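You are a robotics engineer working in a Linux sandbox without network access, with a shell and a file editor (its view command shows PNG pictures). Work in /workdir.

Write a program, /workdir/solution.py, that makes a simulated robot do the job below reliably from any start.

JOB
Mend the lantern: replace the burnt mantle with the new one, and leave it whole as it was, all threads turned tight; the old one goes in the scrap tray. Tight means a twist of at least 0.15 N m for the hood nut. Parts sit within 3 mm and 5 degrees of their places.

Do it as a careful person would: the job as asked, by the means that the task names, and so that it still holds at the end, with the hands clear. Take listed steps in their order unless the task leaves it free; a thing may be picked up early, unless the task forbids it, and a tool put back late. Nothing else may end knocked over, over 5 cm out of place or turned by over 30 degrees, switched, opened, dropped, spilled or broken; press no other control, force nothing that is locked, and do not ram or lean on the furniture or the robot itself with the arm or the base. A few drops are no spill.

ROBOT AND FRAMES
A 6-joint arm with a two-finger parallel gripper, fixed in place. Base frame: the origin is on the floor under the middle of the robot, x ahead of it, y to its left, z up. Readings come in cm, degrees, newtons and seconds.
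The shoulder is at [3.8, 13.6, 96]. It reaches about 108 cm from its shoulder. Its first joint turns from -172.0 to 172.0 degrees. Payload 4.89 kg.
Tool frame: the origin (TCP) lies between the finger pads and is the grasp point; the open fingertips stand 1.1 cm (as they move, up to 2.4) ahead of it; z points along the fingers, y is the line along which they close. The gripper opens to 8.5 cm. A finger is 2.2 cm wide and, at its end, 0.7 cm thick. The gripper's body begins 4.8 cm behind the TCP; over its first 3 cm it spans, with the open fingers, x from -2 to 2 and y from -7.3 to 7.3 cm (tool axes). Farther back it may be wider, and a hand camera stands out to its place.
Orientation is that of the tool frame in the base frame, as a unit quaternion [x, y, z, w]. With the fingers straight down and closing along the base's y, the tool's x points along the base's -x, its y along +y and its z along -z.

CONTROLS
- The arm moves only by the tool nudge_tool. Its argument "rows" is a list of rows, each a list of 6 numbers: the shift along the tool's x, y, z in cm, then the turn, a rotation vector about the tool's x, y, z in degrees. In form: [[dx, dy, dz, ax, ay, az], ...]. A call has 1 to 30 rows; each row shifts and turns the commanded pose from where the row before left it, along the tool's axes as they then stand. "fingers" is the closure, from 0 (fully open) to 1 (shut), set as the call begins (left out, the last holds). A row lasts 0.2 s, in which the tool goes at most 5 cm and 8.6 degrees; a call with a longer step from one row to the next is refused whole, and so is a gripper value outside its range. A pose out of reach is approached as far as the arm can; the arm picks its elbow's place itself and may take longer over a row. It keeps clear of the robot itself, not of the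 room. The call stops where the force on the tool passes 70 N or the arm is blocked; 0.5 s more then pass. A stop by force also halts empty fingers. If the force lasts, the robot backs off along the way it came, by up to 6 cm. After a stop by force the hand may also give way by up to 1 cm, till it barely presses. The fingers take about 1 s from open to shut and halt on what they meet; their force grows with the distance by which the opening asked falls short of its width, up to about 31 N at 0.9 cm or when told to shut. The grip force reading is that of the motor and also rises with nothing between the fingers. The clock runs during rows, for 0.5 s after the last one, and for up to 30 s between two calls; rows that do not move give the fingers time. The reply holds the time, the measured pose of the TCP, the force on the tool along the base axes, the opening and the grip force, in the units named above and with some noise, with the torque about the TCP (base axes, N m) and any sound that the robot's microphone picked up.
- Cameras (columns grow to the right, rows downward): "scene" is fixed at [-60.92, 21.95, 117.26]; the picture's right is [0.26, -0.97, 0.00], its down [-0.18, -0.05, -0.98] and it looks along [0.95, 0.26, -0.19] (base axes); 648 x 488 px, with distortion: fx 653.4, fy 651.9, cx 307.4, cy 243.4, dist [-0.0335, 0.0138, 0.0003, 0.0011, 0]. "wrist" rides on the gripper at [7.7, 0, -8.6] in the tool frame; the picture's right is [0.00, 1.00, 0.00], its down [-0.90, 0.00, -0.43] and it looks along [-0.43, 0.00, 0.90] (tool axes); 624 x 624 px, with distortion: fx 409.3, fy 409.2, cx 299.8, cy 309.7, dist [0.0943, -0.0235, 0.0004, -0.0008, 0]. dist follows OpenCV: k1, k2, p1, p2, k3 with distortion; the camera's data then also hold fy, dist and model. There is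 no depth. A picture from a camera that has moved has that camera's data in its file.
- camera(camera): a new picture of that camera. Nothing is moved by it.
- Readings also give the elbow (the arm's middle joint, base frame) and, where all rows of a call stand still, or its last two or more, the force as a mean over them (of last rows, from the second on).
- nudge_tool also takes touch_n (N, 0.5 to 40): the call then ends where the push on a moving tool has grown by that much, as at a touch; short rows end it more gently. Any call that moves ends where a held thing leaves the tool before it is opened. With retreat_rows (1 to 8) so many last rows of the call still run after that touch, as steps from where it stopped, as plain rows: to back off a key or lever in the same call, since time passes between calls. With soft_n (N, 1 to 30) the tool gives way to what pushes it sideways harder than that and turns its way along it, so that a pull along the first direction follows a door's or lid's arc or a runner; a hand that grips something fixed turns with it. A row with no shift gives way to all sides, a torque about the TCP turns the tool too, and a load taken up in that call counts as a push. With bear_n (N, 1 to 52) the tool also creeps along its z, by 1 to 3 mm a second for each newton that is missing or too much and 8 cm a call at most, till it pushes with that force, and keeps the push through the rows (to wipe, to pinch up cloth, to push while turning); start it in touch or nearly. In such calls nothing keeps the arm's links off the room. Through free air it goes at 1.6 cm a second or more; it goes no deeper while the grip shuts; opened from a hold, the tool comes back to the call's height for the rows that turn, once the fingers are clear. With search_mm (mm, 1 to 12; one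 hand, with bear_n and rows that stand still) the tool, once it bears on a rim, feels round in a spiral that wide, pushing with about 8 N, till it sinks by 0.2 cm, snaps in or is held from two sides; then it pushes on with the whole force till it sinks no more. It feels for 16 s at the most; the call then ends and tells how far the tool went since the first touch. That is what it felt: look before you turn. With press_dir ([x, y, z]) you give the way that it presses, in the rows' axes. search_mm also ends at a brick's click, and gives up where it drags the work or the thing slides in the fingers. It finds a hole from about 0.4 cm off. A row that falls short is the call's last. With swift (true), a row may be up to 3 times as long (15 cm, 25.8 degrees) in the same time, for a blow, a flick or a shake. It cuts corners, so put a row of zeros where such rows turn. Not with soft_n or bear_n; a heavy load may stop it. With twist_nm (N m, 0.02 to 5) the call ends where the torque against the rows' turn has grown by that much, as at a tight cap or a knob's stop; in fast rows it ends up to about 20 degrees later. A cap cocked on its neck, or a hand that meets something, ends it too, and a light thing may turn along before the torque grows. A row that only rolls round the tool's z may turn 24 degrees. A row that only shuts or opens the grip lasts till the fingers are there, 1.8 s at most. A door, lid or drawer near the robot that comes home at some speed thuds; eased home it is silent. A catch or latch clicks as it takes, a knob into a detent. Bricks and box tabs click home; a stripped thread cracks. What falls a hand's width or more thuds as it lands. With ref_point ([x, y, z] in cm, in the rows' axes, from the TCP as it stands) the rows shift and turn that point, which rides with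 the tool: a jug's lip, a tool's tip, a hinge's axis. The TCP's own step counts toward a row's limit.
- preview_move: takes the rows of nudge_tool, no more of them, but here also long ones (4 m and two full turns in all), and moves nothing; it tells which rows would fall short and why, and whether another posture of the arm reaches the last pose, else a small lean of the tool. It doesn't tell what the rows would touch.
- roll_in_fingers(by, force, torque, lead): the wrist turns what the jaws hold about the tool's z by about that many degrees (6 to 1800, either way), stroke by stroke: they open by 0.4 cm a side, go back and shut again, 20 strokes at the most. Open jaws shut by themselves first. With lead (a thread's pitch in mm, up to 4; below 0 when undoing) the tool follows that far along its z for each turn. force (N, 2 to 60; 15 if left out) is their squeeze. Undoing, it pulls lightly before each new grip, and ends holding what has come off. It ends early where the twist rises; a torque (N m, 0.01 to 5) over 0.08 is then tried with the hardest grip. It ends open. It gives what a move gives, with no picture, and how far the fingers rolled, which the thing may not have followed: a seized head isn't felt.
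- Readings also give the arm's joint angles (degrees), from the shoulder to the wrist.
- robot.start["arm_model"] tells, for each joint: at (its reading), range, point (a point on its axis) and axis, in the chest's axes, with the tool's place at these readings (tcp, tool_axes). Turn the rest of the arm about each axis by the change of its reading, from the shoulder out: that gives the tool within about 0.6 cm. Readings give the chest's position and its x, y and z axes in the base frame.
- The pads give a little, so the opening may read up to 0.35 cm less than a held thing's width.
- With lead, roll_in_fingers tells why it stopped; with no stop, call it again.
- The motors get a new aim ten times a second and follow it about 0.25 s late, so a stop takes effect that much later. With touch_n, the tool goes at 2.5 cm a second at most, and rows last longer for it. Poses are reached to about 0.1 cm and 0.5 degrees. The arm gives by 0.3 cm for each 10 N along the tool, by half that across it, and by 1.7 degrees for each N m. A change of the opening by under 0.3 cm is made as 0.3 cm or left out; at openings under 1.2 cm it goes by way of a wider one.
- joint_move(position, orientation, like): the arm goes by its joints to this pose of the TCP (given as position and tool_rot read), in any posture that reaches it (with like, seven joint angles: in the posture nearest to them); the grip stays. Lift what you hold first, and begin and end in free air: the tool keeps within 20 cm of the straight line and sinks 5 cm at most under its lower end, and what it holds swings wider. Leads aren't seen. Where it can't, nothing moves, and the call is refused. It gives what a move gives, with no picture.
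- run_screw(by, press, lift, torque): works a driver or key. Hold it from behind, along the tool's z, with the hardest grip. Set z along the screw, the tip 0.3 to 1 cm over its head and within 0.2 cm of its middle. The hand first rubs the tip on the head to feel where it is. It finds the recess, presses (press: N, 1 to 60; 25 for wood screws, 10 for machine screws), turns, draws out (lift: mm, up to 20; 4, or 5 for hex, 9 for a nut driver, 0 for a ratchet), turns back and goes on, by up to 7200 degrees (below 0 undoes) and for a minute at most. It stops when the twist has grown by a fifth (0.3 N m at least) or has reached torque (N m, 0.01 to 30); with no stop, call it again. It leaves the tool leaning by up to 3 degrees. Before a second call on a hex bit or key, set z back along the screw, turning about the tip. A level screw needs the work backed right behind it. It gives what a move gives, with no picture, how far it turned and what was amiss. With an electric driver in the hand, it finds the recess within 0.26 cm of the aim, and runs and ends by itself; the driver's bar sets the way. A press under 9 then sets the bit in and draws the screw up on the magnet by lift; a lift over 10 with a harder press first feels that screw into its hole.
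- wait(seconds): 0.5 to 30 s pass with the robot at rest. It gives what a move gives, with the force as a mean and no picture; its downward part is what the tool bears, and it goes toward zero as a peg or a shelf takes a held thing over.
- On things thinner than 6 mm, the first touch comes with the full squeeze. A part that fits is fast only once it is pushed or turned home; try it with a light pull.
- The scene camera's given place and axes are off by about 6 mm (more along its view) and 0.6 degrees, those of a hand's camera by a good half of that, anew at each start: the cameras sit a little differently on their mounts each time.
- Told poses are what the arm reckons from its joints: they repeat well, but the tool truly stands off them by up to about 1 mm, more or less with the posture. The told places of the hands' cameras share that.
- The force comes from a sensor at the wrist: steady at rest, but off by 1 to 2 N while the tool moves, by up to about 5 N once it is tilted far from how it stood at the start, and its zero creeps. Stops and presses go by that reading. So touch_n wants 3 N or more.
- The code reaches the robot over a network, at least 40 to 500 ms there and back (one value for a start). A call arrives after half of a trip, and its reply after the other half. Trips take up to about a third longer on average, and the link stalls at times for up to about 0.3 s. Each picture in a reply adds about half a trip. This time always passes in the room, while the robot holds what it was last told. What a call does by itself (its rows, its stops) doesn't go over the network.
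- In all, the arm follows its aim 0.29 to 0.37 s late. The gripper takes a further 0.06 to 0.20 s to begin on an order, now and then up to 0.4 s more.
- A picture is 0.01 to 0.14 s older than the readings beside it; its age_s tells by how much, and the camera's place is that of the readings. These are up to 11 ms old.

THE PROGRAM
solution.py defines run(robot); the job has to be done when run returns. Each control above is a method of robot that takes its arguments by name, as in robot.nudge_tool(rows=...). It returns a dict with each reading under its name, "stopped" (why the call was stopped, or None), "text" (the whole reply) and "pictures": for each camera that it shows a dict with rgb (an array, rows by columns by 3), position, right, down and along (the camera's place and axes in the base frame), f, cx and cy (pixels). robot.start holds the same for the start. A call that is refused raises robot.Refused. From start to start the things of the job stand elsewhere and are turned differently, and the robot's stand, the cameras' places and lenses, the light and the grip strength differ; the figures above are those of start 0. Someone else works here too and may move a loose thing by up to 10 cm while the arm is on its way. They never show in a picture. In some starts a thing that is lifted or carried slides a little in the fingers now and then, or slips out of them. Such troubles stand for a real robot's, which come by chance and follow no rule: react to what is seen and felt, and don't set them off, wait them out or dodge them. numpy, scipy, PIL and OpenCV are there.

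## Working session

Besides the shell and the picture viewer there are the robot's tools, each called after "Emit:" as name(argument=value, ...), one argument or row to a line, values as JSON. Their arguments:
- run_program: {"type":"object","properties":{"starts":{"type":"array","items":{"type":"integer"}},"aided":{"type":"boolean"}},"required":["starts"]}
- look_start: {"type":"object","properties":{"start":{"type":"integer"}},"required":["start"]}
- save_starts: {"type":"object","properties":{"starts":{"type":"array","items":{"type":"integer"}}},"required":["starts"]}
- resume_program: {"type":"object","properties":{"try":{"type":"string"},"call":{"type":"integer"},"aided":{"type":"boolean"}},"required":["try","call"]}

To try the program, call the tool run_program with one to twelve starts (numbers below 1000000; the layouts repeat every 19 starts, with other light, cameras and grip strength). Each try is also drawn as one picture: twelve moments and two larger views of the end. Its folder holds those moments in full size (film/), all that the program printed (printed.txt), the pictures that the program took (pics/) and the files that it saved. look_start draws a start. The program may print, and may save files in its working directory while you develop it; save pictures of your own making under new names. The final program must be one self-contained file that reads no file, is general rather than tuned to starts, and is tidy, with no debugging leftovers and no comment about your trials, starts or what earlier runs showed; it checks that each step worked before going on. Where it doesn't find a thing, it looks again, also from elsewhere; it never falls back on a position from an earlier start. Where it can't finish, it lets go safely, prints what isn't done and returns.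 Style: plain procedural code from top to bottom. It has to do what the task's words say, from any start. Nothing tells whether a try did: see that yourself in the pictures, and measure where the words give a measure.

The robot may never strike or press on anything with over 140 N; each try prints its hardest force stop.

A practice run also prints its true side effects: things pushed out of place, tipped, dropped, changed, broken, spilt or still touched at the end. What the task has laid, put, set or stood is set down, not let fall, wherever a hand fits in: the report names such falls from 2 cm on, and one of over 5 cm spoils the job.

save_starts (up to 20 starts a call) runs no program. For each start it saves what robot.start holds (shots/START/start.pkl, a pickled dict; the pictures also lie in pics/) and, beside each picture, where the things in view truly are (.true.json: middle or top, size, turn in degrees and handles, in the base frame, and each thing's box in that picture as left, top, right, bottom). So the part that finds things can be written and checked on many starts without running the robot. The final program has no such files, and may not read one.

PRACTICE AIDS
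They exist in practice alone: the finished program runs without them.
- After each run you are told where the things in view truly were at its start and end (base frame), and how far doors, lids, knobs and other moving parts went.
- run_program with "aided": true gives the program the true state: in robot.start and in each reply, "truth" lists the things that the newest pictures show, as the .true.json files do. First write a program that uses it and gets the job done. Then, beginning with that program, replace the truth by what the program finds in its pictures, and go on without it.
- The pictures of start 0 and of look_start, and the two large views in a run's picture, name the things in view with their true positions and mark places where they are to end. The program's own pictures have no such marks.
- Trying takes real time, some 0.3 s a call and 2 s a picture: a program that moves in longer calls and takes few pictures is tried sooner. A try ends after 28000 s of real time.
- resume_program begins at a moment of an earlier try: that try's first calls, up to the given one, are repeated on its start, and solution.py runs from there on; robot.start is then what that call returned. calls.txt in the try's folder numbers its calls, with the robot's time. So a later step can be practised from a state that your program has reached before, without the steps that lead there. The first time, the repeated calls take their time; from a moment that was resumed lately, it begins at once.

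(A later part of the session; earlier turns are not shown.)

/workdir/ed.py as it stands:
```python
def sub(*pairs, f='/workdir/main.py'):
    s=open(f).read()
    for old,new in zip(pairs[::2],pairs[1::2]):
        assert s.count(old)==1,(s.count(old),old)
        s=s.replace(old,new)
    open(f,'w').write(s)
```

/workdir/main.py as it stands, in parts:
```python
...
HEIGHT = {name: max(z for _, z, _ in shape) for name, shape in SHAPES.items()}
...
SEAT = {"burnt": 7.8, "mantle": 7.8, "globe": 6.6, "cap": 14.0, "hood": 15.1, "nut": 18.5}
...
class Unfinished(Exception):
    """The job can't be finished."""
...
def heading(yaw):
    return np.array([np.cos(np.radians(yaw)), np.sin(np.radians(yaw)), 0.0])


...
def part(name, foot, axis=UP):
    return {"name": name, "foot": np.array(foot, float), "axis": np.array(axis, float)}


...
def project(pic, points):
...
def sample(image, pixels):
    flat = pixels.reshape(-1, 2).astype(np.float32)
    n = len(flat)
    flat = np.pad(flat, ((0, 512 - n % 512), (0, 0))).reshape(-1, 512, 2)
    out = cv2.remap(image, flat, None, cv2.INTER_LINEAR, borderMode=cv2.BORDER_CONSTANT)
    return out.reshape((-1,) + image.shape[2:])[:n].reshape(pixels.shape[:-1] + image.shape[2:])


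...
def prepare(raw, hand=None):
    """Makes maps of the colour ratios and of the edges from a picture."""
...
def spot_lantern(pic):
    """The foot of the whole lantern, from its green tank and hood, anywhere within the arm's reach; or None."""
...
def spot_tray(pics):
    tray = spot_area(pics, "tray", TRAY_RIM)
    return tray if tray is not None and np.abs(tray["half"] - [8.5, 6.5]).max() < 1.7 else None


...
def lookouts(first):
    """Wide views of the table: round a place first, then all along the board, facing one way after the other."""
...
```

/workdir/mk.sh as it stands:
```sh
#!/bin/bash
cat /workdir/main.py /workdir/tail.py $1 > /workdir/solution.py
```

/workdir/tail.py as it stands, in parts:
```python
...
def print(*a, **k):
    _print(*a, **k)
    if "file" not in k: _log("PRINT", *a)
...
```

```bash
cd /workdir; python3 - <<'E'
from ed import sub
sub('''NUT_TOP = SEAT["nut"] + HEIGHT["nut"]
BOARD_THICKNESS = 1.5
TRAY_FLOOR, TRAY_RIM = 0.4, 3.0
PITCH, THREAD = 0.1, 0.6
NUT_OPEN = 3.6
SPARE = 1.5
PAD = 1.15
ANY_LEAN = (0, 15, -15, 30, -30)
FEELERS = [(0, 0), (0, 0), (0.15, 0), (-0.15, 0), (0, 0.15), (0, -0.15), (0.3, 0), (-0.3, 0)]
RETRY_SWINGS = (0, 0, 30, -30, 0, 60, -60, 0, 30, -30, 90, -90)
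TIGHT = 0.28
ROLL_LIMIT = 168
CELL = 0.04

SOLIDS = {}
S = {}
''','''NUT_TOP = SEAT["nut"] + HEIGHT["nut"]
BOARD_THICKNESS = 1.5
TRAY_FLOOR, TRAY_RIM = 0.4, 3.0
PITCH, THREAD = 0.1, 0.6  # pitch and length of the nut's thread
TIGHT = 0.28  # N m, well over the 0.15 that is asked for
NUT_OPEN = 3.6  # opening of the fingers between two strokes at the nut
SPARE = 1.5  # how much wider than a part the fingers open
PAD = 1.15  # from the fingertips to the middle of the pads
ROLL_LIMIT = 168  # how far the wrist rolls either way
ANY_LEAN = (0, 15, -15, 30, -30)
# Offsets from the rod's seen place that are tried in turn, and how far the hand is swung round for each new attempt.
FEELERS = [(0, 0), (0, 0), (0.15, 0), (-0.15, 0), (0, 0.15), (0, -0.15), (0.3, 0), (-0.3, 0)]
RETRY_SWINGS = (0, 0, 30, -30, 0, 60, -60, 0, 30, -30, 90, -90)
CELL = 0.04  # grid of the filled profiles in SOLIDS

SOLIDS = {}
S = {}  # the robot, its last reply and commanded pose, and all that is known about the scene
''',
'''        light = sample(pic["colour"], project(pic, np.array([face] + [face + 0.6 * heading(a) for a in range(0, 360, 45)])))
        hole = light[1:, 2].min() - light[0, 2] > 0.2
''','''        probes = np.array([face] + [face + 0.6 * heading(yaw) for yaw in range(0, 360, 45)])
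        light = sample(pic["colour"], project(pic, probes))[:, 2]
        hole = light[1:].min() - light[0] > 0.2
''',
'''    arm.update({"chest": np.array(start["chest position"], float), "chest axes": np.array(start["chest axes"], float).T})
''','''    arm["chest"], arm["chest axes"] = np.array(start["chest position"]), np.array(start["chest axes"]).T
''',
'''    for yaw in (None, 60, 30, 90, 0):
''','''    for yaw, ask_scene in ((None, True), (60, True), (30, False), (90, False), (0, True)):
''',
'''        first = spot_lantern(prepare(S["robot"].camera(camera="scene")["pictures"]["scene"]))
        if first is None or yaw in (30, 90):
''','''        first = spot_lantern(prepare(S["robot"].camera(camera="scene")["pictures"]["scene"])) if ask_scene else None
        if first is None:
''',
'''    S["tray"] = spot_tray(pics)
    wide = lookouts(S["lantern"])
    while S["tray"] is None:
        pic = next(wide, None)
        if pic is None:
            raise Unfinished("the scrap tray isn't to be found")
        pics = pics[-2:] + [pic]
        S["tray"] = spot_tray(pics)
''','''    """Brings the tray's place up to date from these pictures, or else from further wide views."""
    tray, wide = spot_tray(pics), lookouts(S["lantern"])
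    while tray is None:
        pic = next(wide, None)
        if pic is None:
            raise Unfinished("the scrap tray isn't to be found")
        pics = pics[-2:] + [pic]
        tray = spot_tray(pics)
    S["tray"] = tray
''',
'''def park(yaws=None, lean=None):
''','''def park(yaws=None, lean=None):
    """Sets the held part down at a free place on the board."""
''',
'''        except (Mishap, Unfinished) as why:
            print(f"While letting go: {why}.")
''','''        except (Mishap, Unfinished, S["robot"].Refused) as why:
            print(f"While letting go: {why}.")
''',
'''def known_things(but=None):
''','''def known_things(but=None):
    """The base and all parts whose places are known."""
''',
'''def where(name):
''','''def where(name):
    """A part on the rod or on the table; None if it is held or lost."""
''',
'''def take_as_held(thing, width):
''','''def take_as_held(thing, width):
    """Notes a part's pose in the tool's frame, and the opening at which it is held."""
''',
'''def jaws(width):
''','''def jaws(width):
    """Asks for an opening; gives the one that is reached."""
''',
'''def views(pic, things, others=()):
''','''def views(pic, things, others=()):
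    """For each thing: the picture, the thing and what may hide it."""
''',
'''def inside(thing, points):
''','''def inside(thing, points):
    """Which points lie within a part."""
''')
E
awk 'length>120{print FILENAME": "FNR": "length}' main.py; ./mk.sh; python3 -c "import solution" && rm -f log.txt
```

```text
(no output)
```

Emit:
run_program(
  starts=[110,111,112,113,114,115,116,117,118,122],
  aided=true,
)

```text
start 110: the program ran to its end; ended at 751 s after 353 calls; force stops 0; side effects: none; picture: runs/031_start110/film.png
truly, at the start (base frame, cm): new mantle middle [34.5, 61.9, 75.8], turned -171.0 degrees; glass globe middle [48.0, 63.5, 84.1], turned 0.0 degrees; heat cap middle [48.0, 63.5, 88.6], turned 0.0 degrees; lantern hood middle [48.0, 63.5, 90.3], turned 0.0 degrees; hood nut middle [48.0, 63.5, 92.8], turned 0.0 degrees; burnt mantle middle [48.0, 63.5, 83.6], turned 0.0 degrees; scrap top [70.0, 58.5, 73.9], turned 0.0 degrees
truly, at the end (base frame, cm): new mantle middle [48.2, 63.5, 83.6], turned -169.0 degrees; glass globe middle [48.2, 63.4, 84.1], turned 0.0 degrees; heat cap middle [48.2, 63.4, 88.6], turned -1.0 degrees; lantern hood middle [48.2, 63.4, 90.3], turned 0.0 degrees; hood nut middle [48.1, 63.4, 92.8], turned 100.0 degrees; burnt mantle middle [70.1, 58.2, 76.2], turned -8.0 degrees; scrap top [70.0, 58.5, 73.9], turned 0.0 degrees; lantern base middle [48.1, 63.4, 83.3], turned 0.0 degrees; mending board middle [48.0, 63.5, 72.7], turned 0.0 degrees; scrap tray middle [70.0, 58.5, 75.0], turned 0.0 degrees
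206 s: the hood nut is on the board.
248 s: the hood is on the board.
289 s: the heat cap is on the board.
330 s: the globe is on the board.
382 s: the burnt mantle is in the tray.
435 s: the new mantle is on the rod.
491 s: the globe is on the rod.
538 s: the heat cap is on the rod.
580 s: the hood is on the rod.
The nut is tight with 0.32 N m, +0.03 cm from its first height.
749 s: the hood nut is on the rod.
The lantern is mended.

start 111: the program ran to its end; ended at 755 s after 429 calls; force stops 0; side effects: none; picture: runs/031_start111/film.png
truly, at the start (base frame, cm): new mantle middle [19.6, 67.7, 75.8], turned -175.0 degrees; glass globe middle [43.0, 63.5, 84.1], turned 0.0 degrees; heat cap middle [43.0, 63.5, 88.6], turned 0.0 degrees; lantern hood middle [43.0, 63.5, 90.3], turned 0.0 degrees; hood nut middle [43.0, 63.5, 92.8], turned 0.0 degrees; burnt mantle middle [43.0, 63.5, 83.6], turned 0.0 degrees; scrap top [65.0, 58.5, 73.9], turned 0.0 degrees
truly, at the end (base frame, cm): new mantle middle [43.0, 63.4, 83.6], turned -175.0 degrees; glass globe middle [43.0, 63.4, 84.1], turned 0.0 degrees; heat cap middle [43.0, 63.4, 88.6], turned -8.0 degrees; lantern hood middle [43.0, 63.4, 90.3], turned -3.0 degrees; hood nut middle [43.0, 63.4, 92.8], turned -108.0 degrees; burnt mantle middle [65.0, 58.4, 76.2], turned 0.0 degrees; scrap top [65.0, 58.5, 73.9], turned 0.0 degrees; lantern base middle [43.0, 63.4, 83.3], turned 0.0 degrees; mending board middle [43.0, 63.5, 72.7], turned 0.0 degrees; scrap tray middle [65.0, 58.5, 75.0], turned 0.0 degrees
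177 s: the hood nut is on the board.
211 s: the hood is on the board.
241 s: the heat cap is on the board.
277 s: the globe is on the board.
322 s: the burnt mantle is in the tray.
371 s: the new mantle is on the rod.
417 s: the globe is on the rod.
431 s: starting over with the heat cap: it slipped out of the fingers.
501 s: the heat cap is on the rod.
535 s: the hood is on the rod.
549 s: starting over with the hood nut: it slipped out of the fingers.
The nut is tight with 0.33 N m, +0.01 cm from its first height.
754 s: the hood nut is on the rod.
The lantern is mended.

start 112: the program ran to its end; ended at 624 s after 347 calls; force stops 0; side effects: none; picture: runs/031_start112/film.png
truly, at the start (base frame, cm): new mantle middle [15.1, 65.4, 75.8], turned -147.0 degrees; glass globe middle [43.0, 73.5, 84.1], turned 0.0 degrees; lantern hood middle [43.0, 73.5, 90.3], turned 0.0 degrees; hood nut middle [43.0, 73.5, 92.8], turned 0.0 degrees; burnt mantle middle [43.0, 73.5, 83.6], turned 0.0 degrees; scrap top [65.0, 68.5, 73.9], turned 0.0 degrees
truly, at the end (base frame, cm): new mantle middle [43.0, 73.4, 83.6], turned -146.0 degrees; glass globe middle [43.1, 73.5, 84.1], turned 0.0 degrees; lantern hood middle [43.0, 73.5, 90.3], turned 0.0 degrees; hood nut middle [43.0, 73.5, 92.8], turned 102.0 degrees; burnt mantle middle [65.0, 68.3, 76.2], turned 0.0 degrees; scrap top [65.0, 68.5, 73.9], turned 0.0 degrees; lantern base middle [43.0, 73.5, 83.3], turned 0.0 degrees; mending board middle [43.0, 73.5, 72.7], turned 0.0 degrees; scrap tray middle [65.0, 68.5, 75.0], turned 0.0 degrees
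174 s: the hood nut is on the board.
207 s: the hood is on the board.
239 s: the heat cap is on the board.
276 s: the globe is on the board.
320 s: the burnt mantle is in the tray.
367 s: the new mantle is on the rod.
415 s: the globe is on the rod.
452 s: the heat cap is on the rod.
489 s: the hood is on the rod.
The nut is tight with 0.32 N m, +0.01 cm from its first height.
622 s: the hood nut is on the rod.
The lantern is mended.

start 113: the program ran to its end; ended at 816 s after 407 calls; force stops 0; side effects: none; picture: runs/031_start113/film.png
truly, at the start (base frame, cm): new mantle middle [7.8, 71.4, 75.8], turned -87.0 degrees; glass globe middle [28.0, 68.5, 84.1], turned 0.0 degrees; heat cap middle [28.0, 68.5, 88.6], turned 0.0 degrees; lantern hood middle [28.0, 68.5, 90.3], turned 0.0 degrees; hood nut middle [28.0, 68.5, 92.8], turned 0.0 degrees; burnt mantle middle [28.0, 68.5, 83.6], turned 0.0 degrees; scrap top [50.0, 63.5, 73.9], turned 0.0 degrees; lantern base middle [28.0, 68.5, 83.3], turned 0.0 degrees
truly, at the end (base frame, cm): new mantle middle [27.9, 68.5, 83.6], turned -87.0 degrees; glass globe middle [27.9, 68.6, 84.1], turned 0.0 degrees; heat cap middle [27.9, 68.7, 88.6], turned 3.0 degrees; lantern hood middle [28.0, 68.6, 90.3], turned 0.0 degrees; hood nut middle [27.9, 68.6, 92.8], turned 115.0 degrees; burnt mantle middle [50.2, 63.5, 76.2], turned 0.0 degrees; scrap top [50.0, 63.5, 73.9], turned 0.0 degrees; lantern base middle [27.9, 68.6, 83.3], turned 0.0 degrees; mending board middle [28.0, 68.5, 72.7], turned 0.0 degrees; scrap tray middle [50.0, 63.5, 75.0], turned 0.0 degrees
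201 s: the hood nut is on the board.
237 s: the hood is on the board.
272 s: the heat cap is on the board.
311 s: the globe is on the board.
361 s: the burnt mantle is in the tray.
414 s: the new mantle is on the rod.
468 s: the globe is on the rod.
515 s: the heat cap is on the rod.
551 s: the hood is on the rod.
639 s: starting over with the hood nut: it doesn't go onto the rod.
The nut is tight with 0.30 N m, -0.01 cm from its first height.
815 s: the hood nut is on the rod.
The lantern is mended.

start 114: the program ran to its end; ended at 687 s after 379 calls; force stops 0; side effects: none; picture: runs/031_start114/film.png
truly, at the start (base frame, cm): new mantle middle [34.4, 69.2, 75.8], turned -99.0 degrees; glass globe middle [48.0, 68.5, 84.1], turned 0.0 degrees; heat cap middle [48.0, 68.5, 88.6], turned 0.0 degrees; lantern hood middle [48.0, 68.5, 90.3], turned 0.0 degrees; hood nut middle [48.0, 68.5, 92.8], turned 0.0 degrees; burnt mantle middle [48.0, 68.5, 83.6], turned 0.0 degrees
truly, at the end (base frame, cm): new mantle middle [47.9, 68.5, 83.6], turned -100.0 degrees; glass globe middle [48.0, 68.5, 84.1], turned -1.0 degrees; heat cap middle [47.9, 68.6, 88.6], turned -6.0 degrees; lantern hood middle [47.9, 68.6, 90.3], turned -1.0 degrees; hood nut middle [47.9, 68.6, 92.8], turned 8.0 degrees; burnt mantle middle [70.0, 63.3, 76.2], turned 0.0 degrees; scrap top [70.0, 63.5, 73.9], turned 0.0 degrees; lantern base middle [47.9, 68.6, 83.3], turned -1.0 degrees; mending board middle [48.0, 68.5, 72.7], turned 0.0 degrees; scrap tray middle [70.0, 63.5, 75.0], turned 0.0 degrees
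185 s: the hood nut is on the board.
218 s: the hood is on the board.
251 s: the heat cap is on the board.
291 s: the globe is on the board.
336 s: the burnt mantle is in the tray.
380 s: the new mantle is on the rod.
426 s: the globe is on the rod.
442 s: starting over with the heat cap: it slipped out of the fingers.
512 s: the heat cap is on the rod.
551 s: the hood is on the rod.
The nut is tight with 0.28 N m, -0.01 cm from its first height.
686 s: the hood nut is on the rod.
The lantern is mended.

start 115: the program ran to its end; ended at 660 s after 343 calls; force stops 0; side effects: none; picture: runs/031_start115/film.png
truly, at the start (base frame, cm): new mantle middle [16.2, 77.5, 75.8], turned -122.0 degrees; glass globe middle [28.0, 73.5, 84.1], turned 0.0 degrees; lantern hood middle [28.0, 73.5, 90.3], turned 0.0 degrees; hood nut middle [28.0, 73.5, 92.8], turned 0.0 degrees; burnt mantle middle [28.0, 73.5, 83.6], turned 0.0 degrees; scrap top [50.0, 68.5, 73.9], turned 0.0 degrees
truly, at the end (base frame, cm): new mantle middle [28.1, 73.6, 83.6], turned -115.0 degrees; glass globe middle [28.0, 73.4, 84.1], turned -3.0 degrees; lantern hood middle [28.0, 73.5, 90.3], turned -1.0 degrees; hood nut middle [28.0, 73.5, 92.8], turned -115.0 degrees; burnt mantle middle [50.0, 68.2, 76.2], turned 0.0 degrees; scrap top [50.0, 68.5, 73.9], turned 0.0 degrees; lantern base middle [28.0, 73.5, 83.3], turned 0.0 degrees; mending board middle [28.0, 73.5, 72.7], turned 0.0 degrees; scrap tray middle [50.0, 68.5, 75.0], turned 0.0 degrees
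182 s: the hood nut is on the board.
220 s: the hood is on the board.
253 s: the heat cap is on the board.
292 s: the globe is on the board.
340 s: the burnt mantle is in the tray.
383 s: the new mantle is on the rod.
432 s: the globe is on the rod.
468 s: the heat cap is on the rod.
505 s: the hood is on the rod.
The nut is tight with 0.35 N m, -0.02 cm from its first height.
659 s: the hood nut is on the rod.
The lantern is mended.

start 116: the program ran to its end; ended at 720 s after 370 calls; force stops 0; side effects: none; picture: runs/031_start116/film.png
truly, at the start (base frame, cm): new mantle middle [17.3, 79.6, 75.8], turned 156.0 degrees; glass globe middle [38.0, 73.5, 84.1], turned 0.0 degrees; heat cap middle [38.0, 73.5, 88.6], turned 0.0 degrees; lantern hood middle [38.0, 73.5, 90.3], turned 0.0 degrees; hood nut middle [38.0, 73.5, 92.8], turned 0.0 degrees; burnt mantle middle [38.0, 73.5, 83.6], turned 0.0 degrees; scrap top [60.0, 68.5, 73.9], turned 0.0 degrees
truly, at the end (base frame, cm): new mantle middle [37.8, 73.5, 83.6], turned 152.0 degrees; glass globe middle [37.9, 73.6, 84.1], turned -5.0 degrees; heat cap middle [37.9, 73.5, 88.6], turned -7.0 degrees; lantern hood middle [37.9, 73.6, 90.3], turned -8.0 degrees; hood nut middle [37.9, 73.6, 92.8], turned 106.0 degrees; burnt mantle middle [59.9, 68.2, 76.2], turned -4.0 degrees; scrap top [60.0, 68.5, 73.9], turned 0.0 degrees; lantern base middle [37.9, 73.6, 83.3], turned -5.0 degrees; mending board middle [38.0, 73.5, 72.7], turned 0.0 degrees; scrap tray middle [60.0, 68.5, 75.0], turned 0.0 degrees
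190 s: the hood nut is on the board.
226 s: the hood is on the board.
260 s: the heat cap is on the board.
298 s: the globe is on the board.
349 s: the burnt mantle is in the tray.
356 s: starting over with the new mantle: it isn't where it was.
437 s: the new mantle is on the rod.
488 s: the globe is on the rod.
530 s: the heat cap is on the rod.
572 s: the hood is on the rod.
The nut is tight with 0.28 N m, -0.01 cm from its first height.
719 s: the hood nut is on the rod.
The lantern is mended.

start 117: the program ran to its end; ended at 619 s after 346 calls; force stops 0; side effects: none; picture: runs/031_start117/film.png
truly, at the start (base frame, cm): new mantle middle [22.7, 68.8, 75.8], turned -89.0 degrees; glass globe middle [43.0, 78.5, 84.1], turned 0.0 degrees; lantern hood middle [43.0, 78.5, 90.3], turned 0.0 degrees; hood nut middle [43.0, 78.5, 92.8], turned 0.0 degrees; burnt mantle middle [43.0, 78.5, 83.6], turned 0.0 degrees; scrap top [65.0, 73.5, 73.9], turned 0.0 degrees
truly, at the end (base frame, cm): new mantle middle [42.9, 78.4, 83.6], turned -88.0 degrees; glass globe middle [42.9, 78.4, 84.1], turned -4.0 degrees; lantern hood middle [42.9, 78.5, 90.3], turned -5.0 degrees; hood nut middle [42.9, 78.4, 92.8], turned 105.0 degrees; burnt mantle middle [65.1, 73.2, 76.2], turned -4.0 degrees; scrap top [65.0, 73.5, 73.9], turned 0.0 degrees; lantern base middle [42.9, 78.4, 83.3], turned -5.0 degrees; mending board middle [43.0, 78.5, 72.7], turned 0.0 degrees; scrap tray middle [65.0, 73.5, 75.0], turned 0.0 degrees
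174 s: the hood nut is on the board.
205 s: the hood is on the board.
236 s: the heat cap is on the board.
272 s: the globe is on the board.
316 s: the burnt mantle is in the tray.
364 s: the new mantle is on the rod.
410 s: the globe is on the rod.
447 s: the heat cap is on the rod.
482 s: the hood is on the rod.
The nut is tight with 0.28 N m, +0.01 cm from its first height.
617 s: the hood nut is on the rod.
The lantern is mended.

start 118: the program ran to its end; ended at 638 s after 358 calls; force stops 0; side effects: none; picture: runs/031_start118/film.png
truly, at the start (base frame, cm): new mantle middle [27.4, 72.8, 75.8], turned 44.0 degrees; glass globe middle [48.0, 73.5, 84.1], turned 0.0 degrees; heat cap middle [48.0, 73.5, 88.6], turned 0.0 degrees; lantern hood middle [48.0, 73.5, 90.3], turned 0.0 degrees; hood nut middle [48.0, 73.5, 92.8], turned 0.0 degrees; burnt mantle middle [48.0, 73.5, 83.6], turned 0.0 degrees; scrap top [70.0, 68.5, 73.9], turned 0.0 degrees
truly, at the end (base frame, cm): new mantle middle [47.9, 73.5, 83.6], turned 44.0 degrees; glass globe middle [47.9, 73.5, 84.1], turned 0.0 degrees; heat cap middle [47.9, 73.6, 88.6], turned -10.0 degrees; lantern hood middle [47.9, 73.5, 90.3], turned -1.0 degrees; hood nut middle [48.0, 73.5, 92.8], turned 99.0 degrees; burnt mantle middle [70.0, 68.3, 76.2], turned 0.0 degrees; scrap top [70.0, 68.5, 73.9], turned 0.0 degrees; lantern base middle [48.0, 73.5, 83.3], turned -1.0 degrees; mending board middle [48.0, 73.5, 72.7], turned 0.0 degrees; scrap tray middle [70.0, 68.5, 75.0], turned 0.0 degrees
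184 s: the hood nut is on the board.
217 s: the hood is on the board.
250 s: the heat cap is on the board.
286 s: the globe is on the board.
332 s: the burnt mantle is in the tray.
381 s: the new mantle is on the rod.
428 s: the globe is on the rod.
467 s: the heat cap is on the rod.
501 s: the hood is on the rod.
The nut is tight with 0.33 N m, -0.01 cm from its first height.
636 s: the hood nut is on the rod.
The lantern is mended.

start 122: the program ran to its end; ended at 665 s after 379 calls; force stops 0; side effects: none; picture: runs/031_start122/film.png
truly, at the start (base frame, cm): new mantle middle [31.1, 61.8, 75.8], turned 133.0 degrees; glass globe middle [43.0, 58.5, 84.1], turned 0.0 degrees; lantern hood middle [43.0, 58.5, 90.3], turned 0.0 degrees; hood nut middle [43.0, 58.5, 92.8], turned 0.0 degrees; burnt mantle middle [43.0, 58.5, 83.6], turned 0.0 degrees; scrap top [65.0, 53.5, 73.9], turned 0.0 degrees
truly, at the end (base frame, cm): new mantle middle [43.1, 58.6, 83.6], turned 132.0 degrees; glass globe middle [43.1, 58.5, 84.1], turned 0.0 degrees; lantern hood middle [43.1, 58.5, 90.3], turned 14.0 degrees; hood nut middle [43.1, 58.5, 92.8], turned 99.0 degrees; burnt mantle middle [64.8, 53.6, 76.2], turned 0.0 degrees; scrap top [65.0, 53.5, 73.9], turned 0.0 degrees; lantern base middle [43.1, 58.5, 83.3], turned 0.0 degrees; mending board middle [43.0, 58.5, 72.7], turned 0.0 degrees; scrap tray middle [65.0, 53.5, 75.0], turned 0.0 degrees
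170 s: the hood nut is on the board.
201 s: the hood is on the board.
233 s: the heat cap is on the board.
272 s: the globe is on the board.
314 s: the burnt mantle is in the tray.
356 s: the new mantle is on the rod.
401 s: the globe is on the rod.
419 s: starting over with the heat cap: it slipped out of the fingers.
490 s: the heat cap is on the rod.
525 s: the hood is on the rod.
The nut is tight with 0.30 N m, -0.04 cm from its first height.
664 s: the hood nut is on the rod.
The lantern is mended.
```

```bash
cd /workdir; awk '$1>551 && $1<690' runs/031_start113/log.txt | cut -c1-170 | grep -v "refit nut 4" | head -75; for r in runs/031_start1*; do echo $r $(grep -c "put_on_rod<bring" $r/log.txt) $(grep calibrate $r/log.txt | tail -1); done
```

```text
 551.2 look 38 put_on_rod<bring [28.03, 68.56, 97.03] [71.0, 0.0]
 551.2     refit base 2 0.95 moved [0.01, 0.01, 0.0] ('err', [0.01, 0.08, -0.02], 'tilt', 0, 0)
 551.2     refit hood 3 0.93 moved [0.08, -0.01, 0.02] ('err', [-0.01, 0.06, 0.04], 'tilt', 0, 0)
 551.2 PRINT 551 s: the hood is on the rod.
 551.2 === done ('hood', 'rod')
 551.2 hold [71.5, 0.0, 2.25, 0.0]
 557.9 look 39 measure<pick [15.87, 62.59, 82.22] [71.0, 0.0]
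 557.9     refit nut 2 0.93 moved [0.01, 0.02, 0.0] ('err', [-0.02, 0.07, 0.02], 'tilt', 0, 0)
 563.3 look 40 measure<pick [15.87, 62.6, 76.08] [71.0, 0.0]
 563.3     refit nut 2 0.94 moved [0.02, 0.02, 0.0] ('err', [-0.02, 0.08, 0.02], 'tilt', 0, 0)
 570.6   held nut [0.06, 0.01, 2.58] [0.0, -0.0, -1.0] 2.19 ('err', [-0.05, 0.09, 0.02], 'tilt', 0, 0)
 575.6 look 41 put_on_rod<bring [27.97, 68.8, 97.09] [71.0, 0.0]
 575.6     refit base 2 0.97 moved [-0.01, 0.02, 0.0] ('err', [-0.0, 0.1, -0.02], 'tilt', 0, 0)
 575.6     refit nut 3 0.98 moved [-0.09, -0.06, -0.03] ('err', [-0.04, 0.08, -0.01], 'tilt', 0, 0)
 575.6   held nut [0.14, 0.08, 2.6] [0.0, -0.0, -1.0] 2.19 ('err', [-0.04, 0.08, -0.01], 'tilt', 0, 0)
 582.1   stop stopped in row 12: the force on the tool changed by as much    [27.99, 68.71, 95.52] [0.6, -0.4, 0.4] 0.05 2.19
 583.7 look 42 put_on_rod<bring [28.01, 68.75, 95.89] [71.0, 0.0]
 583.7     refit base 2 0.98 moved [0.03, 0.01, 0.0] ('err', [0.02, 0.11, -0.02], 'tilt', 0, 0)
 583.7     refit nut 3 1.0 moved [0.04, 0.03, 0.05] ('err', [-0.07, 0.07, 0.04], 'tilt', 0, 0)
 583.7   held nut [0.1, 0.05, 2.55] [0.0, -0.0, -1.0] 2.19 ('err', [-0.07, 0.07, 0.04], 'tilt', 0, 0)
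 591.2   stop stopped in row 5: the force on the tool changed by as much a   [27.99, 68.7, 95.52] [1.2, 0.3, 0.2] 0.01 2.19
 592.8 look 43 put_on_rod<bring [27.99, 68.71, 95.87] [71.0, 0.0]
 592.8     refit base 2 0.95 moved [-0.03, -0.01, 0.0] ('err', [-0.01, 0.1, -0.02], 'tilt', 0, 0)
 592.8     refit nut 3 1.0 moved [-0.01, 0.0, -0.01] ('err', [-0.01, 0.04, 0.1], 'tilt', 1, 0)
 592.8   held nut [0.1, 0.06, 2.57] [0.0, -0.0, -1.0] 2.19 ('err', [-0.01, 0.04, 0.1], 'tilt', 1, 0)
 600.4   stop stopped in row 6: the force on the tool changed by as much a   [27.97, 68.6, 95.44] [0.4, 0.6, 0.1] -0.01 2.19
 602.0 look 44 put_on_rod<bring [27.93, 68.49, 95.9] [72.0, 0.0]
 602.0     refit base 2 0.95 moved [0.02, 0.01, 0.0] ('err', [0.01, 0.11, -0.02], 'tilt', 0, 0)
 602.0     refit nut 3 0.97 moved [0.02, 0.0, 0.0] ('err', [-0.05, 0.02, 0.04], 'tilt', 1, 1)
 602.0   held nut [0.09, 0.05, 2.56] [0.0, -0.0, -1.0] 2.19 ('err', [-0.05, 0.02, 0.04], 'tilt', 1, 1)
 609.4   stop stopped in row 5: the force on the tool changed by as much a   [28.08, 68.82, 95.67] [0.7, -0.2, 0.3] 0.03 2.19
 611.0 look 45 put_on_rod<bring [28.06, 68.85, 96.03] [72.0, 0.0]
 611.0     refit base 2 0.91 moved [0.02, -0.03, 0.0] ('err', [0.03, 0.09, -0.02], 'tilt', 0, 0)
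 611.0     refit nut 3 1.0 moved [0.03, 0.01, -0.03] ('err', [0.01, 0.08, 0.04], 'tilt', 1, 1)
 611.0   held nut [0.08, 0.03, 2.59] [0.0, -0.0, -1.0] 2.19 ('err', [0.01, 0.08, 0.04], 'tilt', 1, 1)
 618.6   stop stopped in row 6: the force on the tool changed by as much a   [27.9, 68.72, 95.54] [1.2, 0.6, 0.2] 0.04 2.19
 620.2 look 46 put_on_rod<bring [27.8, 68.65, 95.94] [71.0, -0.0]
 620.2     refit base 2 0.93 moved [-0.01, 0.02, 0.0] ('err', [0.02, 0.1, -0.02], 'tilt', 0, 0)
 620.2     refit nut 3 0.97 moved [-0.02, -0.01, 0.05] ('err', [-0.07, 0.06, 0.1], 'tilt', 0, 0)
 620.2   held nut [0.1, 0.04, 2.54] [0.0, -0.0, -1.0] 2.19 ('err', [-0.07, 0.06, 0.1], 'tilt', 0, 0)
 626.5   stop stopped in row 6: the force on the tool changed by as much a   [28.09, 68.65, 95.54] [0.8, -0.1, 0.4] 0.03 2.19
 628.1 look 47 put_on_rod<bring [28.11, 68.65, 95.96] [71.0, -0.0]
 628.1     refit base 2 0.89 moved [0.01, -0.02, 0.0] ('err', [0.03, 0.08, -0.02], 'tilt', 0, 0)
 628.1     refit nut 3 0.97 moved [0.01, -0.01, -0.01] ('err', [-0.05, 0.05, 0.11], 'tilt', 0, 0)
 628.1   held nut [0.11, 0.04, 2.55] [0.0, -0.0, -1.0] 2.19 ('err', [-0.05, 0.05, 0.11], 'tilt', 0, 0)
 632.0   stop stopped in row 5: the force on the tool changed by as much a   [27.96, 68.34, 95.64] [0.8, 0.9, -0.4] 0.02 2.19
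 633.6 look 48 put_on_rod<bring [27.95, 68.34, 96.02] [71.0, -0.0]
 633.6     refit base 2 0.95 moved [-0.02, 0.02, 0.0] ('err', [0.01, 0.11, -0.02], 'tilt', 0, 0)
 633.6     refit nut 3 0.97 moved [-0.03, -0.01, -0.02] ('err', [-0.05, 0.04, 0.05], 'tilt', 1, 1)
 633.6   held nut [0.12, 0.06, 2.57] [0.0, -0.0, -1.0] 2.19 ('err', [-0.05, 0.04, 0.05], 'tilt', 1, 1)
 637.7   stop stopped in row 5: the force on the tool changed by as much a   [28.13, 68.99, 95.65] [0.6, 0.7, 0.8] 0.03 2.19
 639.3 PRINT 639 s: starting over with the hood nut: it doesn't go onto the rod.
 640.5 place [-12.0, -6.0, 0.0] 71.45
 652.6   stop stopped in row 14: the force on the tool changed by as much    [15.99, 62.78, 76.11] [0.5, 0.4, -0.2] 0.02 2.19
 656.4 look 49 measure<set_down [16.03, 62.69, 83.89] [71.0, 0.0]
 656.4     refit nut 2 0.93 moved [-0.0, 0.01, 0.0] ('err', [0.05, 0.04, 0.02], 'tilt', 0, 0)
 656.4 hold [71.5, 0.0, 2.25, 0.0]
 664.4 look 50 measure<pick [15.91, 62.72, 82.22] [71.0, 0.0]
 664.4     refit nut 2 0.93 moved [0.0, 0.0, 0.0] ('err', [0.05, 0.05, 0.02], 'tilt', 0, 0)
 669.9 look 51 measure<pick [15.96, 62.75, 76.18] [71.0, 0.0]
 669.9     refit nut 2 0.96 moved [-0.01, 0.01, 0.0] ('err', [0.03, 0.04, 0.02], 'tilt', 0, 0)
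 673.5   held nut [0.02, 0.01, 2.66] [-0.0, -0.0, -1.0] 2.19 ('err', [0.05, 0.03, 0.02], 'tilt', 0, 0)
 678.5 look 52 put_on_rod<bring [27.87, 68.56, 97.16] [71.0, 0.0]
 678.5     refit base 2 0.94 moved [0.01, -0.01, 0.0] ('err', [0.01, 0.09, -0.02], 'tilt', 0, 0)
 678.5     refit nut 3 1.0 moved [-0.07, 0.02, -0.06] ('err', [-0.01, 0.07, 0.04], 'tilt', 0, 0)
 678.5   held nut [0.02, 0.08, 2.72] [-0.0, -0.0, -1.0] 2.19 ('err', [-0.01, 0.07, 0.04], 'tilt', 0, 0)
 685.4   stop stopped in row 14: the force on the tool changed by as much    [27.96, 68.59, 95.28] [0.0, -0.5, 0.0] 0.03 2.19
runs/031_start110 9 40.8 calibrate [48.1, 63.36, 73.47] [0.16, 0.47, -0.23, -0.43, -0.21, 0.83]
runs/031_start111 10 34.4 calibrate [43.0, 63.43, 73.41] [-0.03, 0.16, -0.35, -0.07, 0.9, -0.4]
runs/031_start112 9 35.6 calibrate [43.13, 73.38, 73.41] [0.13, -0.09, -0.09, -0.08, 0.11, -0.48]
runs/031_start113 17 43.0 calibrate [27.99, 68.54, 73.52] [0.28, -0.26, 0.08, 0.22, 0.26, -0.02]
runs/031_start114 9 34.9 calibrate [48.03, 68.54, 73.56] [-0.55, -0.03, -0.37, 0.06, 0.57, -0.06]
runs/031_start115 9 39.1 calibrate [28.03, 73.46, 73.39] [-0.2, -0.28, 0.02, 0.13, 0.1, -0.08]
runs/031_start116 9 38.8 calibrate [37.98, 73.5, 73.48] [0.15, 0.01, 0.06, 0.03, -0.52, 0.17]
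runs/031_start117 9 34.4 calibrate [43.01, 78.5, 73.51] [0.25, 0.12, -0.25, -0.18, -0.4, -0.02]
runs/031_start118 10 36.4 calibrate [47.94, 73.5, 73.49] [-0.02, -0.11, 0.25, 0.03, 0.23, 0.02]
runs/031_start122 10 34.2 calibrate [43.06, 58.42, 73.5] [-0.05, -0.03, -0.57, -0.32, 0.06, -0.3]
```

```bash
cd /workdir; python3 - <<'E'
from ed import sub
sub('''FEELERS = [(0, 0), (0, 0), (0.15, 0), (-0.15, 0), (0, 0.15), (0, -0.15), (0.3, 0), (-0.3, 0)]
''','''FEELERS = [(0, 0), (0, 0), (0.1, 0), (-0.05, 0.09), (-0.05, -0.09), (-0.1, 0), (0.05, 0.09), (0.05, -0.09),
           (0, 0.2), (0, -0.2), (0.2, 0), (-0.2, 0)]
''')
E
cp main.py solution.py; python3 -c "import solution"; grep -n "open(\|truth\|pickle" solution.py
```

```text
(no output)
```

Emit:
run_program(
  starts=[200,201,202,203,204,205,206,207,208,209],
)

```text
start 200: the program ran to its end; ended at 536 s after 257 calls; force stops 0; side effects: none; picture: runs/032_start200/film.png
truly, at the start (base frame, cm): new mantle middle [19.2, 83.1, 75.8], turned -40.0 degrees; glass globe middle [33.0, 78.5, 84.1], turned 0.0 degrees; heat cap middle [33.0, 78.5, 88.6], turned 0.0 degrees; lantern hood middle [33.0, 78.5, 90.3], turned 0.0 degrees; hood nut middle [33.0, 78.5, 92.8], turned 0.0 degrees; burnt mantle middle [33.0, 78.5, 83.6], turned 0.0 degrees; scrap top [55.0, 73.5, 73.9], turned 0.0 degrees
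truly, at the end (base frame, cm): new mantle middle [33.1, 78.4, 83.6], turned -39.0 degrees; glass globe middle [-4.3, 68.9, 77.5], turned -3.0 degrees; heat cap middle [36.9, 66.6, 74.6], turned 3.0 degrees; lantern hood middle [6.9, 78.7, 75.2], turned -1.0 degrees; hood nut middle [25.0, 68.6, 74.3], turned 139.0 degrees; burnt mantle middle [54.9, 73.1, 76.2], turned 0.0 degrees; scrap top [55.0, 73.5, 73.9], turned 0.0 degrees; lantern base middle [33.0, 78.5, 83.3], turned 0.0 degrees; scrap tray middle [55.0, 73.5, 75.0], turned 0.0 degrees; mending board middle [33.0, 78.5, 72.7], turned 0.0 degrees
194 s: the hood nut is on the board.
230 s: the hood is on the board.
267 s: the heat cap is on the board.
310 s: the globe is on the board.
362 s: the burnt mantle is in the tray.
423 s: the new mantle is on the rod.
430 s: starting over with the globe: it isn't where it was.
Stopped: the globe isn't to be found. Not done: the globe to the rod, the heat cap to the rod, the hood to the rod, the hood nut to the rod.

start 201: the program ran to its end; ended at 712 s after 345 calls; force stops 0; side effects: none; picture: runs/032_start201/film.png
truly, at the start (base frame, cm): new mantle middle [17.7, 53.9, 75.8], turned -120.0 degrees; glass globe middle [43.0, 58.5, 84.1], turned 0.0 degrees; lantern hood middle [43.0, 58.5, 90.3], turned 0.0 degrees; hood nut middle [43.0, 58.5, 92.8], turned 0.0 degrees; burnt mantle middle [43.0, 58.5, 83.6], turned 0.0 degrees; scrap top [65.0, 53.5, 73.9], turned 0.0 degrees; lantern base middle [43.0, 58.5, 83.3], turned 0.0 degrees; mending board middle [43.0, 58.5, 72.7], turned 0.0 degrees
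truly, at the end (base frame, cm): new mantle middle [43.1, 58.5, 83.6], turned -122.0 degrees; glass globe middle [43.1, 58.6, 84.1], turned -1.0 degrees; lantern hood middle [43.1, 58.6, 90.3], turned -1.0 degrees; hood nut middle [43.1, 58.6, 92.8], turned 98.0 degrees; burnt mantle middle [65.1, 53.3, 76.2], turned 0.0 degrees; scrap top [65.0, 53.5, 73.9], turned 0.0 degrees; lantern base middle [43.1, 58.6, 83.3], turned -1.0 degrees; mending board middle [43.0, 58.5, 72.7], turned 0.0 degrees; scrap tray middle [65.0, 53.5, 75.0], turned 0.0 degrees
207 s: the hood nut is on the board.
247 s: the hood is on the board.
282 s: the heat cap is on the board.
323 s: the globe is on the board.
375 s: the burnt mantle is in the tray.
424 s: the new mantle is on the rod.
478 s: the globe is on the rod.
521 s: the heat cap is on the rod.
561 s: the hood is on the rod.
The nut is tight with 0.30 N m, +0.02 cm from its first height.
710 s: the hood nut is on the rod.
The lantern is mended.

start 202: the program ran to its end; ended at 716 s after 366 calls; force stops 0; side effects: none; picture: runs/032_start202/film.png
truly, at the start (base frame, cm): new mantle middle [8.2, 58.4, 75.8], turned -115.0 degrees; glass globe middle [33.0, 68.5, 84.1], turned 0.0 degrees; heat cap middle [33.0, 68.5, 88.6], turned 0.0 degrees; lantern hood middle [33.0, 68.5, 90.3], turned 0.0 degrees; hood nut middle [33.0, 68.5, 92.8], turned 0.0 degrees; burnt mantle middle [33.0, 68.5, 83.6], turned 0.0 degrees; scrap top [55.0, 63.5, 73.9], turned 0.0 degrees
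truly, at the end (base frame, cm): new mantle middle [33.0, 68.5, 83.6], turned -120.0 degrees; glass globe middle [33.1, 68.5, 84.1], turned 0.0 degrees; heat cap middle [33.0, 68.6, 88.6], turned 0.0 degrees; lantern hood middle [33.1, 68.6, 90.3], turned 0.0 degrees; hood nut middle [33.0, 68.6, 92.8], turned -117.0 degrees; burnt mantle middle [55.0, 63.3, 76.2], turned 0.0 degrees; scrap top [55.0, 63.5, 73.9], turned 0.0 degrees; lantern base middle [33.0, 68.6, 83.3], turned 0.0 degrees; mending board middle [33.0, 68.5, 72.7], turned 0.0 degrees; scrap tray middle [55.0, 63.5, 75.0], turned 0.0 degrees
189 s: the hood nut is on the board.
228 s: the hood is on the board.
261 s: the heat cap is on the board.
298 s: the globe is on the board.
349 s: the burnt mantle is in the tray.
356 s: starting over with the new mantle: it isn't where it was.
434 s: the new mantle is on the rod.
484 s: the globe is on the rod.
521 s: the heat cap is on the rod.
559 s: the hood is on the rod.
The nut is tight with 0.33 N m, -0.00 cm from its first height.
715 s: the hood nut is on the rod.
The lantern is mended.

start 203: the program ran to its end; ended at 626 s after 342 calls; force stops 0; side effects: none; picture: runs/032_start203/film.png
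truly, at the start (base frame, cm): new mantle middle [12.0, 74.8, 75.8], turned 130.0 degrees; glass globe middle [28.0, 68.5, 84.1], turned 0.0 degrees; lantern hood middle [28.0, 68.5, 90.3], turned 0.0 degrees; hood nut middle [28.0, 68.5, 92.8], turned 0.0 degrees; burnt mantle middle [28.0, 68.5, 83.6], turned 0.0 degrees; scrap top [50.0, 63.5, 73.9], turned 0.0 degrees
truly, at the end (base frame, cm): new mantle middle [28.0, 68.5, 83.6], turned 130.0 degrees; glass globe middle [28.1, 68.6, 84.1], turned 0.0 degrees; lantern hood middle [28.0, 68.6, 90.3], turned -1.0 degrees; hood nut middle [28.0, 68.5, 92.8], turned 117.0 degrees; burnt mantle middle [50.2, 63.4, 76.2], turned 0.0 degrees; scrap top [50.0, 63.5, 73.9], turned 0.0 degrees; lantern base middle [28.0, 68.5, 83.3], turned 0.0 degrees; mending board middle [28.0, 68.5, 72.7], turned 0.0 degrees; scrap tray middle [50.0, 63.5, 75.0], turned 0.0 degrees
174 s: the hood nut is on the board.
206 s: the hood is on the board.
239 s: the heat cap is on the board.
277 s: the globe is on the board.
323 s: the burnt mantle is in the tray.
370 s: the new mantle is on the rod.
414 s: the globe is on the rod.
451 s: the heat cap is on the rod.
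484 s: the hood is on the rod.
The nut is tight with 0.29 N m, -0.01 cm from its first height.
625 s: the hood nut is on the rod.
The lantern is mended.

start 204: the program ran to its end; ended at 750 s after 345 calls; force stops 0; side effects: none; picture: runs/032_start204/film.png
truly, at the start (base frame, cm): new mantle middle [11.2, 59.5, 75.8], turned -78.0 degrees; glass globe middle [33.0, 58.5, 84.1], turned 0.0 degrees; lantern hood middle [33.0, 58.5, 90.3], turned 0.0 degrees; hood nut middle [33.0, 58.5, 92.8], turned 0.0 degrees; burnt mantle middle [33.0, 58.5, 83.6], turned 0.0 degrees; scrap top [55.0, 53.5, 73.9], turned 0.0 degrees; lantern base middle [33.0, 58.5, 83.3], turned 0.0 degrees; mending board middle [33.0, 58.5, 72.7], turned 0.0 degrees
truly, at the end (base frame, cm): new mantle middle [33.0, 58.7, 83.6], turned -81.0 degrees; glass globe middle [33.1, 58.6, 84.1], turned -3.0 degrees; lantern hood middle [33.0, 58.6, 90.3], turned -3.0 degrees; hood nut middle [33.0, 58.7, 92.8], turned 106.0 degrees; burnt mantle middle [55.3, 53.4, 76.2], turned 0.0 degrees; scrap top [55.0, 53.5, 73.9], turned 0.0 degrees; lantern base middle [33.0, 58.7, 83.3], turned -3.0 degrees; mending board middle [33.0, 58.5, 72.7], turned 0.0 degrees; scrap tray middle [55.0, 53.5, 75.0], turned 0.0 degrees
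208 s: the hood nut is on the board.
246 s: the hood is on the board.
286 s: the heat cap is on the board.
333 s: the globe is on the board.
386 s: the burnt mantle is in the tray.
440 s: the new mantle is on the rod.
494 s: the globe is on the rod.
537 s: the heat cap is on the rod.
580 s: the hood is on the rod.
The nut is tight with 0.28 N m, -0.02 cm from its first height.
748 s: the hood nut is on the rod.
The lantern is mended.

start 205: the program ran to its end; ended at 667 s after 350 calls; force stops 0; side effects: none; picture: runs/032_start205/film.png
truly, at the start (base frame, cm): new mantle middle [34.5, 61.9, 75.8], turned -171.0 degrees; glass globe middle [48.0, 63.5, 84.1], turned 0.0 degrees; lantern hood middle [48.0, 63.5, 90.3], turned 0.0 degrees; hood nut middle [48.0, 63.5, 92.8], turned 0.0 degrees; burnt mantle middle [48.0, 63.5, 83.6], turned 0.0 degrees; scrap top [70.0, 58.5, 73.9], turned 0.0 degrees
truly, at the end (base frame, cm): new mantle middle [47.9, 63.4, 83.6], turned -164.0 degrees; glass globe middle [47.9, 63.4, 84.1], turned -1.0 degrees; lantern hood middle [48.0, 63.4, 90.3], turned -1.0 degrees; hood nut middle [48.0, 63.4, 92.8], turned -126.0 degrees; burnt mantle middle [70.0, 58.4, 76.2], turned 0.0 degrees; scrap top [70.0, 58.5, 73.9], turned 0.0 degrees; lantern base middle [48.0, 63.4, 83.3], turned -1.0 degrees; mending board middle [48.0, 63.5, 72.7], turned 0.0 degrees; scrap tray middle [70.0, 58.5, 75.0], turned 0.0 degrees
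195 s: the hood nut is on the board.
233 s: the hood is on the board.
265 s: the heat cap is on the board.
304 s: the globe is on the board.
351 s: the burnt mantle is in the tray.
400 s: the new mantle is on the rod.
451 s: the globe is on the rod.
491 s: the heat cap is on the rod.
526 s: the hood is on the rod.
The nut is tight with 0.28 N m, +0.02 cm from its first height.
666 s: the hood nut is on the rod.
The lantern is mended.

start 206: the program ran to its end; ended at 432 s after 232 calls; force stops 0; side effects: none; picture: runs/032_start206/film.png
truly, at the start (base frame, cm): new mantle middle [19.6, 67.7, 75.8], turned -175.0 degrees; glass globe middle [43.0, 63.5, 84.1], turned 0.0 degrees; lantern hood middle [43.0, 63.5, 90.3], turned 0.0 degrees; hood nut middle [43.0, 63.5, 92.8], turned 0.0 degrees; burnt mantle middle [43.0, 63.5, 83.6], turned 0.0 degrees; scrap top [65.0, 58.5, 73.9], turned 0.0 degrees; lantern base middle [43.0, 63.5, 83.3], turned 0.0 degrees
truly, at the end (base frame, cm): new mantle middle [19.6, 67.7, 75.8], turned -175.0 degrees; glass globe middle [47.1, 51.5, 77.5], turned 0.0 degrees; heat cap middle [21.1, 57.4, 74.6], turned -9.0 degrees; lantern hood middle [27.1, 69.5, 75.2], turned 0.0 degrees; hood nut middle [31.1, 57.5, 74.3], turned 127.0 degrees; burnt mantle middle [64.9, 58.2, 76.2], turned -7.0 degrees; scrap top [65.0, 58.5, 73.9], turned 0.0 degrees
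196 s: the hood nut is on the board.
229 s: the hood is on the board.
262 s: the heat cap is on the board.
302 s: the globe is on the board.
350 s: the burnt mantle is in the tray.
365 s: starting over with the new mantle: the fingers didn't shut on it.
Stopped: the new mantle isn't to be found. Not done: the new mantle to the rod, the globe to the rod, the heat cap to the rod, the hood to the rod, the hood nut to the rod.

start 207: the program ran to its end; ended at 627 s after 344 calls; force stops 0; side effects: none; picture: runs/032_start207/film.png
truly, at the start (base frame, cm): new mantle middle [15.1, 65.4, 75.8], turned -147.0 degrees; glass globe middle [43.0, 73.5, 84.1], turned 0.0 degrees; heat cap middle [43.0, 73.5, 88.6], turned 0.0 degrees; lantern hood middle [43.0, 73.5, 90.3], turned 0.0 degrees; hood nut middle [43.0, 73.5, 92.8], turned 0.0 degrees; burnt mantle middle [43.0, 73.5, 83.6], turned 0.0 degrees; scrap top [65.0, 68.5, 73.9], turned 0.0 degrees
truly, at the end (base frame, cm): new mantle middle [43.0, 73.5, 83.6], turned -147.0 degrees; glass globe middle [43.0, 73.5, 84.1], turned -2.0 degrees; heat cap middle [43.0, 73.6, 88.6], turned -6.0 degrees; lantern hood middle [42.9, 73.6, 90.3], turned -8.0 degrees; hood nut middle [43.0, 73.5, 92.8], turned 102.0 degrees; burnt mantle middle [65.0, 68.3, 76.2], turned -2.0 degrees; scrap top [65.0, 68.5, 73.9], turned 0.0 degrees; lantern base middle [43.0, 73.5, 83.3], turned -1.0 degrees; mending board middle [43.0, 73.5, 72.7], turned 0.0 degrees; scrap tray middle [65.0, 68.5, 75.0], turned 0.0 degrees
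173 s: the hood nut is on the board.
206 s: the hood is on the board.
238 s: the heat cap is on the board.
276 s: the globe is on the board.
321 s: the burnt mantle is in the tray.
366 s: the new mantle is on the rod.
415 s: the globe is on the rod.
451 s: the heat cap is on the rod.
489 s: the hood is on the rod.
The nut is tight with 0.31 N m, +0.01 cm from its first height.
625 s: the hood nut is on the rod.
The lantern is mended.

start 208: the program ran to its end; ended at 622 s after 344 calls; force stops 0; side effects: none; picture: runs/032_start208/film.png
truly, at the start (base frame, cm): new mantle middle [7.8, 71.4, 75.8], turned -87.0 degrees; glass globe middle [28.0, 68.5, 84.1], turned 0.0 degrees; heat cap middle [28.0, 68.5, 88.6], turned 0.0 degrees; lantern hood middle [28.0, 68.5, 90.3], turned 0.0 degrees; hood nut middle [28.0, 68.5, 92.8], turned 0.0 degrees; burnt mantle middle [28.0, 68.5, 83.6], turned 0.0 degrees; scrap top [50.0, 63.5, 73.9], turned 0.0 degrees
truly, at the end (base frame, cm): new mantle middle [28.0, 68.3, 83.6], turned -88.0 degrees; glass globe middle [28.0, 68.4, 84.1], turned -2.0 degrees; heat cap middle [28.0, 68.3, 88.6], turned 2.0 degrees; lantern hood middle [28.0, 68.4, 90.3], turned -2.0 degrees; hood nut middle [28.0, 68.4, 92.8], turned 110.0 degrees; burnt mantle middle [50.1, 63.0, 76.2], turned -1.0 degrees; scrap top [50.0, 63.5, 73.9], turned 0.0 degrees; lantern base middle [28.0, 68.4, 83.3], turned -2.0 degrees; mending board middle [28.0, 68.5, 72.7], turned 0.0 degrees; scrap tray middle [50.0, 63.5, 75.0], turned 0.0 degrees
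175 s: the hood nut is on the board.
207 s: the hood is on the board.
238 s: the heat cap is on the board.
277 s: the globe is on the board.
321 s: the burnt mantle is in the tray.
367 s: the new mantle is on the rod.
412 s: the globe is on the rod.
450 s: the heat cap is on the rod.
485 s: the hood is on the rod.
The nut is tight with 0.31 N m, -0.01 cm from its first height.
621 s: the hood nut is on the rod.
The lantern is mended.

start 209: the program ran to its end; ended at 640 s after 353 calls; force stops 0; side effects: none; picture: runs/032_start209/film.png
truly, at the start (base frame, cm): new mantle middle [34.4, 69.2, 75.8], turned -99.0 degrees; glass globe middle [48.0, 68.5, 84.1], turned 0.0 degrees; heat cap middle [48.0, 68.5, 88.6], turned 0.0 degrees; lantern hood middle [48.0, 68.5, 90.3], turned 0.0 degrees; hood nut middle [48.0, 68.5, 92.8], turned 0.0 degrees; burnt mantle middle [48.0, 68.5, 83.6], turned 0.0 degrees; scrap top [70.0, 63.5, 73.9], turned 0.0 degrees
truly, at the end (base frame, cm): new mantle middle [48.0, 68.5, 83.6], turned -99.0 degrees; glass globe middle [48.0, 68.5, 84.1], turned 0.0 degrees; heat cap middle [47.9, 68.5, 88.6], turned -1.0 degrees; lantern hood middle [48.0, 68.6, 90.3], turned 0.0 degrees; hood nut middle [48.0, 68.5, 92.8], turned 99.0 degrees; burnt mantle middle [69.8, 62.8, 76.2], turned -1.0 degrees; scrap top [70.0, 63.4, 73.9], turned 0.0 degrees; lantern base middle [48.0, 68.5, 83.3], turned 0.0 degrees; mending board middle [48.0, 68.5, 72.7], turned 0.0 degrees; scrap tray middle [70.0, 63.4, 75.0], turned 0.0 degrees
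182 s: the hood nut is on the board.
215 s: the hood is on the board.
248 s: the heat cap is on the board.
287 s: the globe is on the board.
333 s: the burnt mantle is in the tray.
379 s: the new mantle is on the rod.
424 s: the globe is on the rod.
464 s: the heat cap is on the rod.
499 s: the hood is on the rod.
The nut is tight with 0.29 N m, +0.01 cm from its first height.
638 s: the hood nut is on the rod.
The lantern is mended.
```

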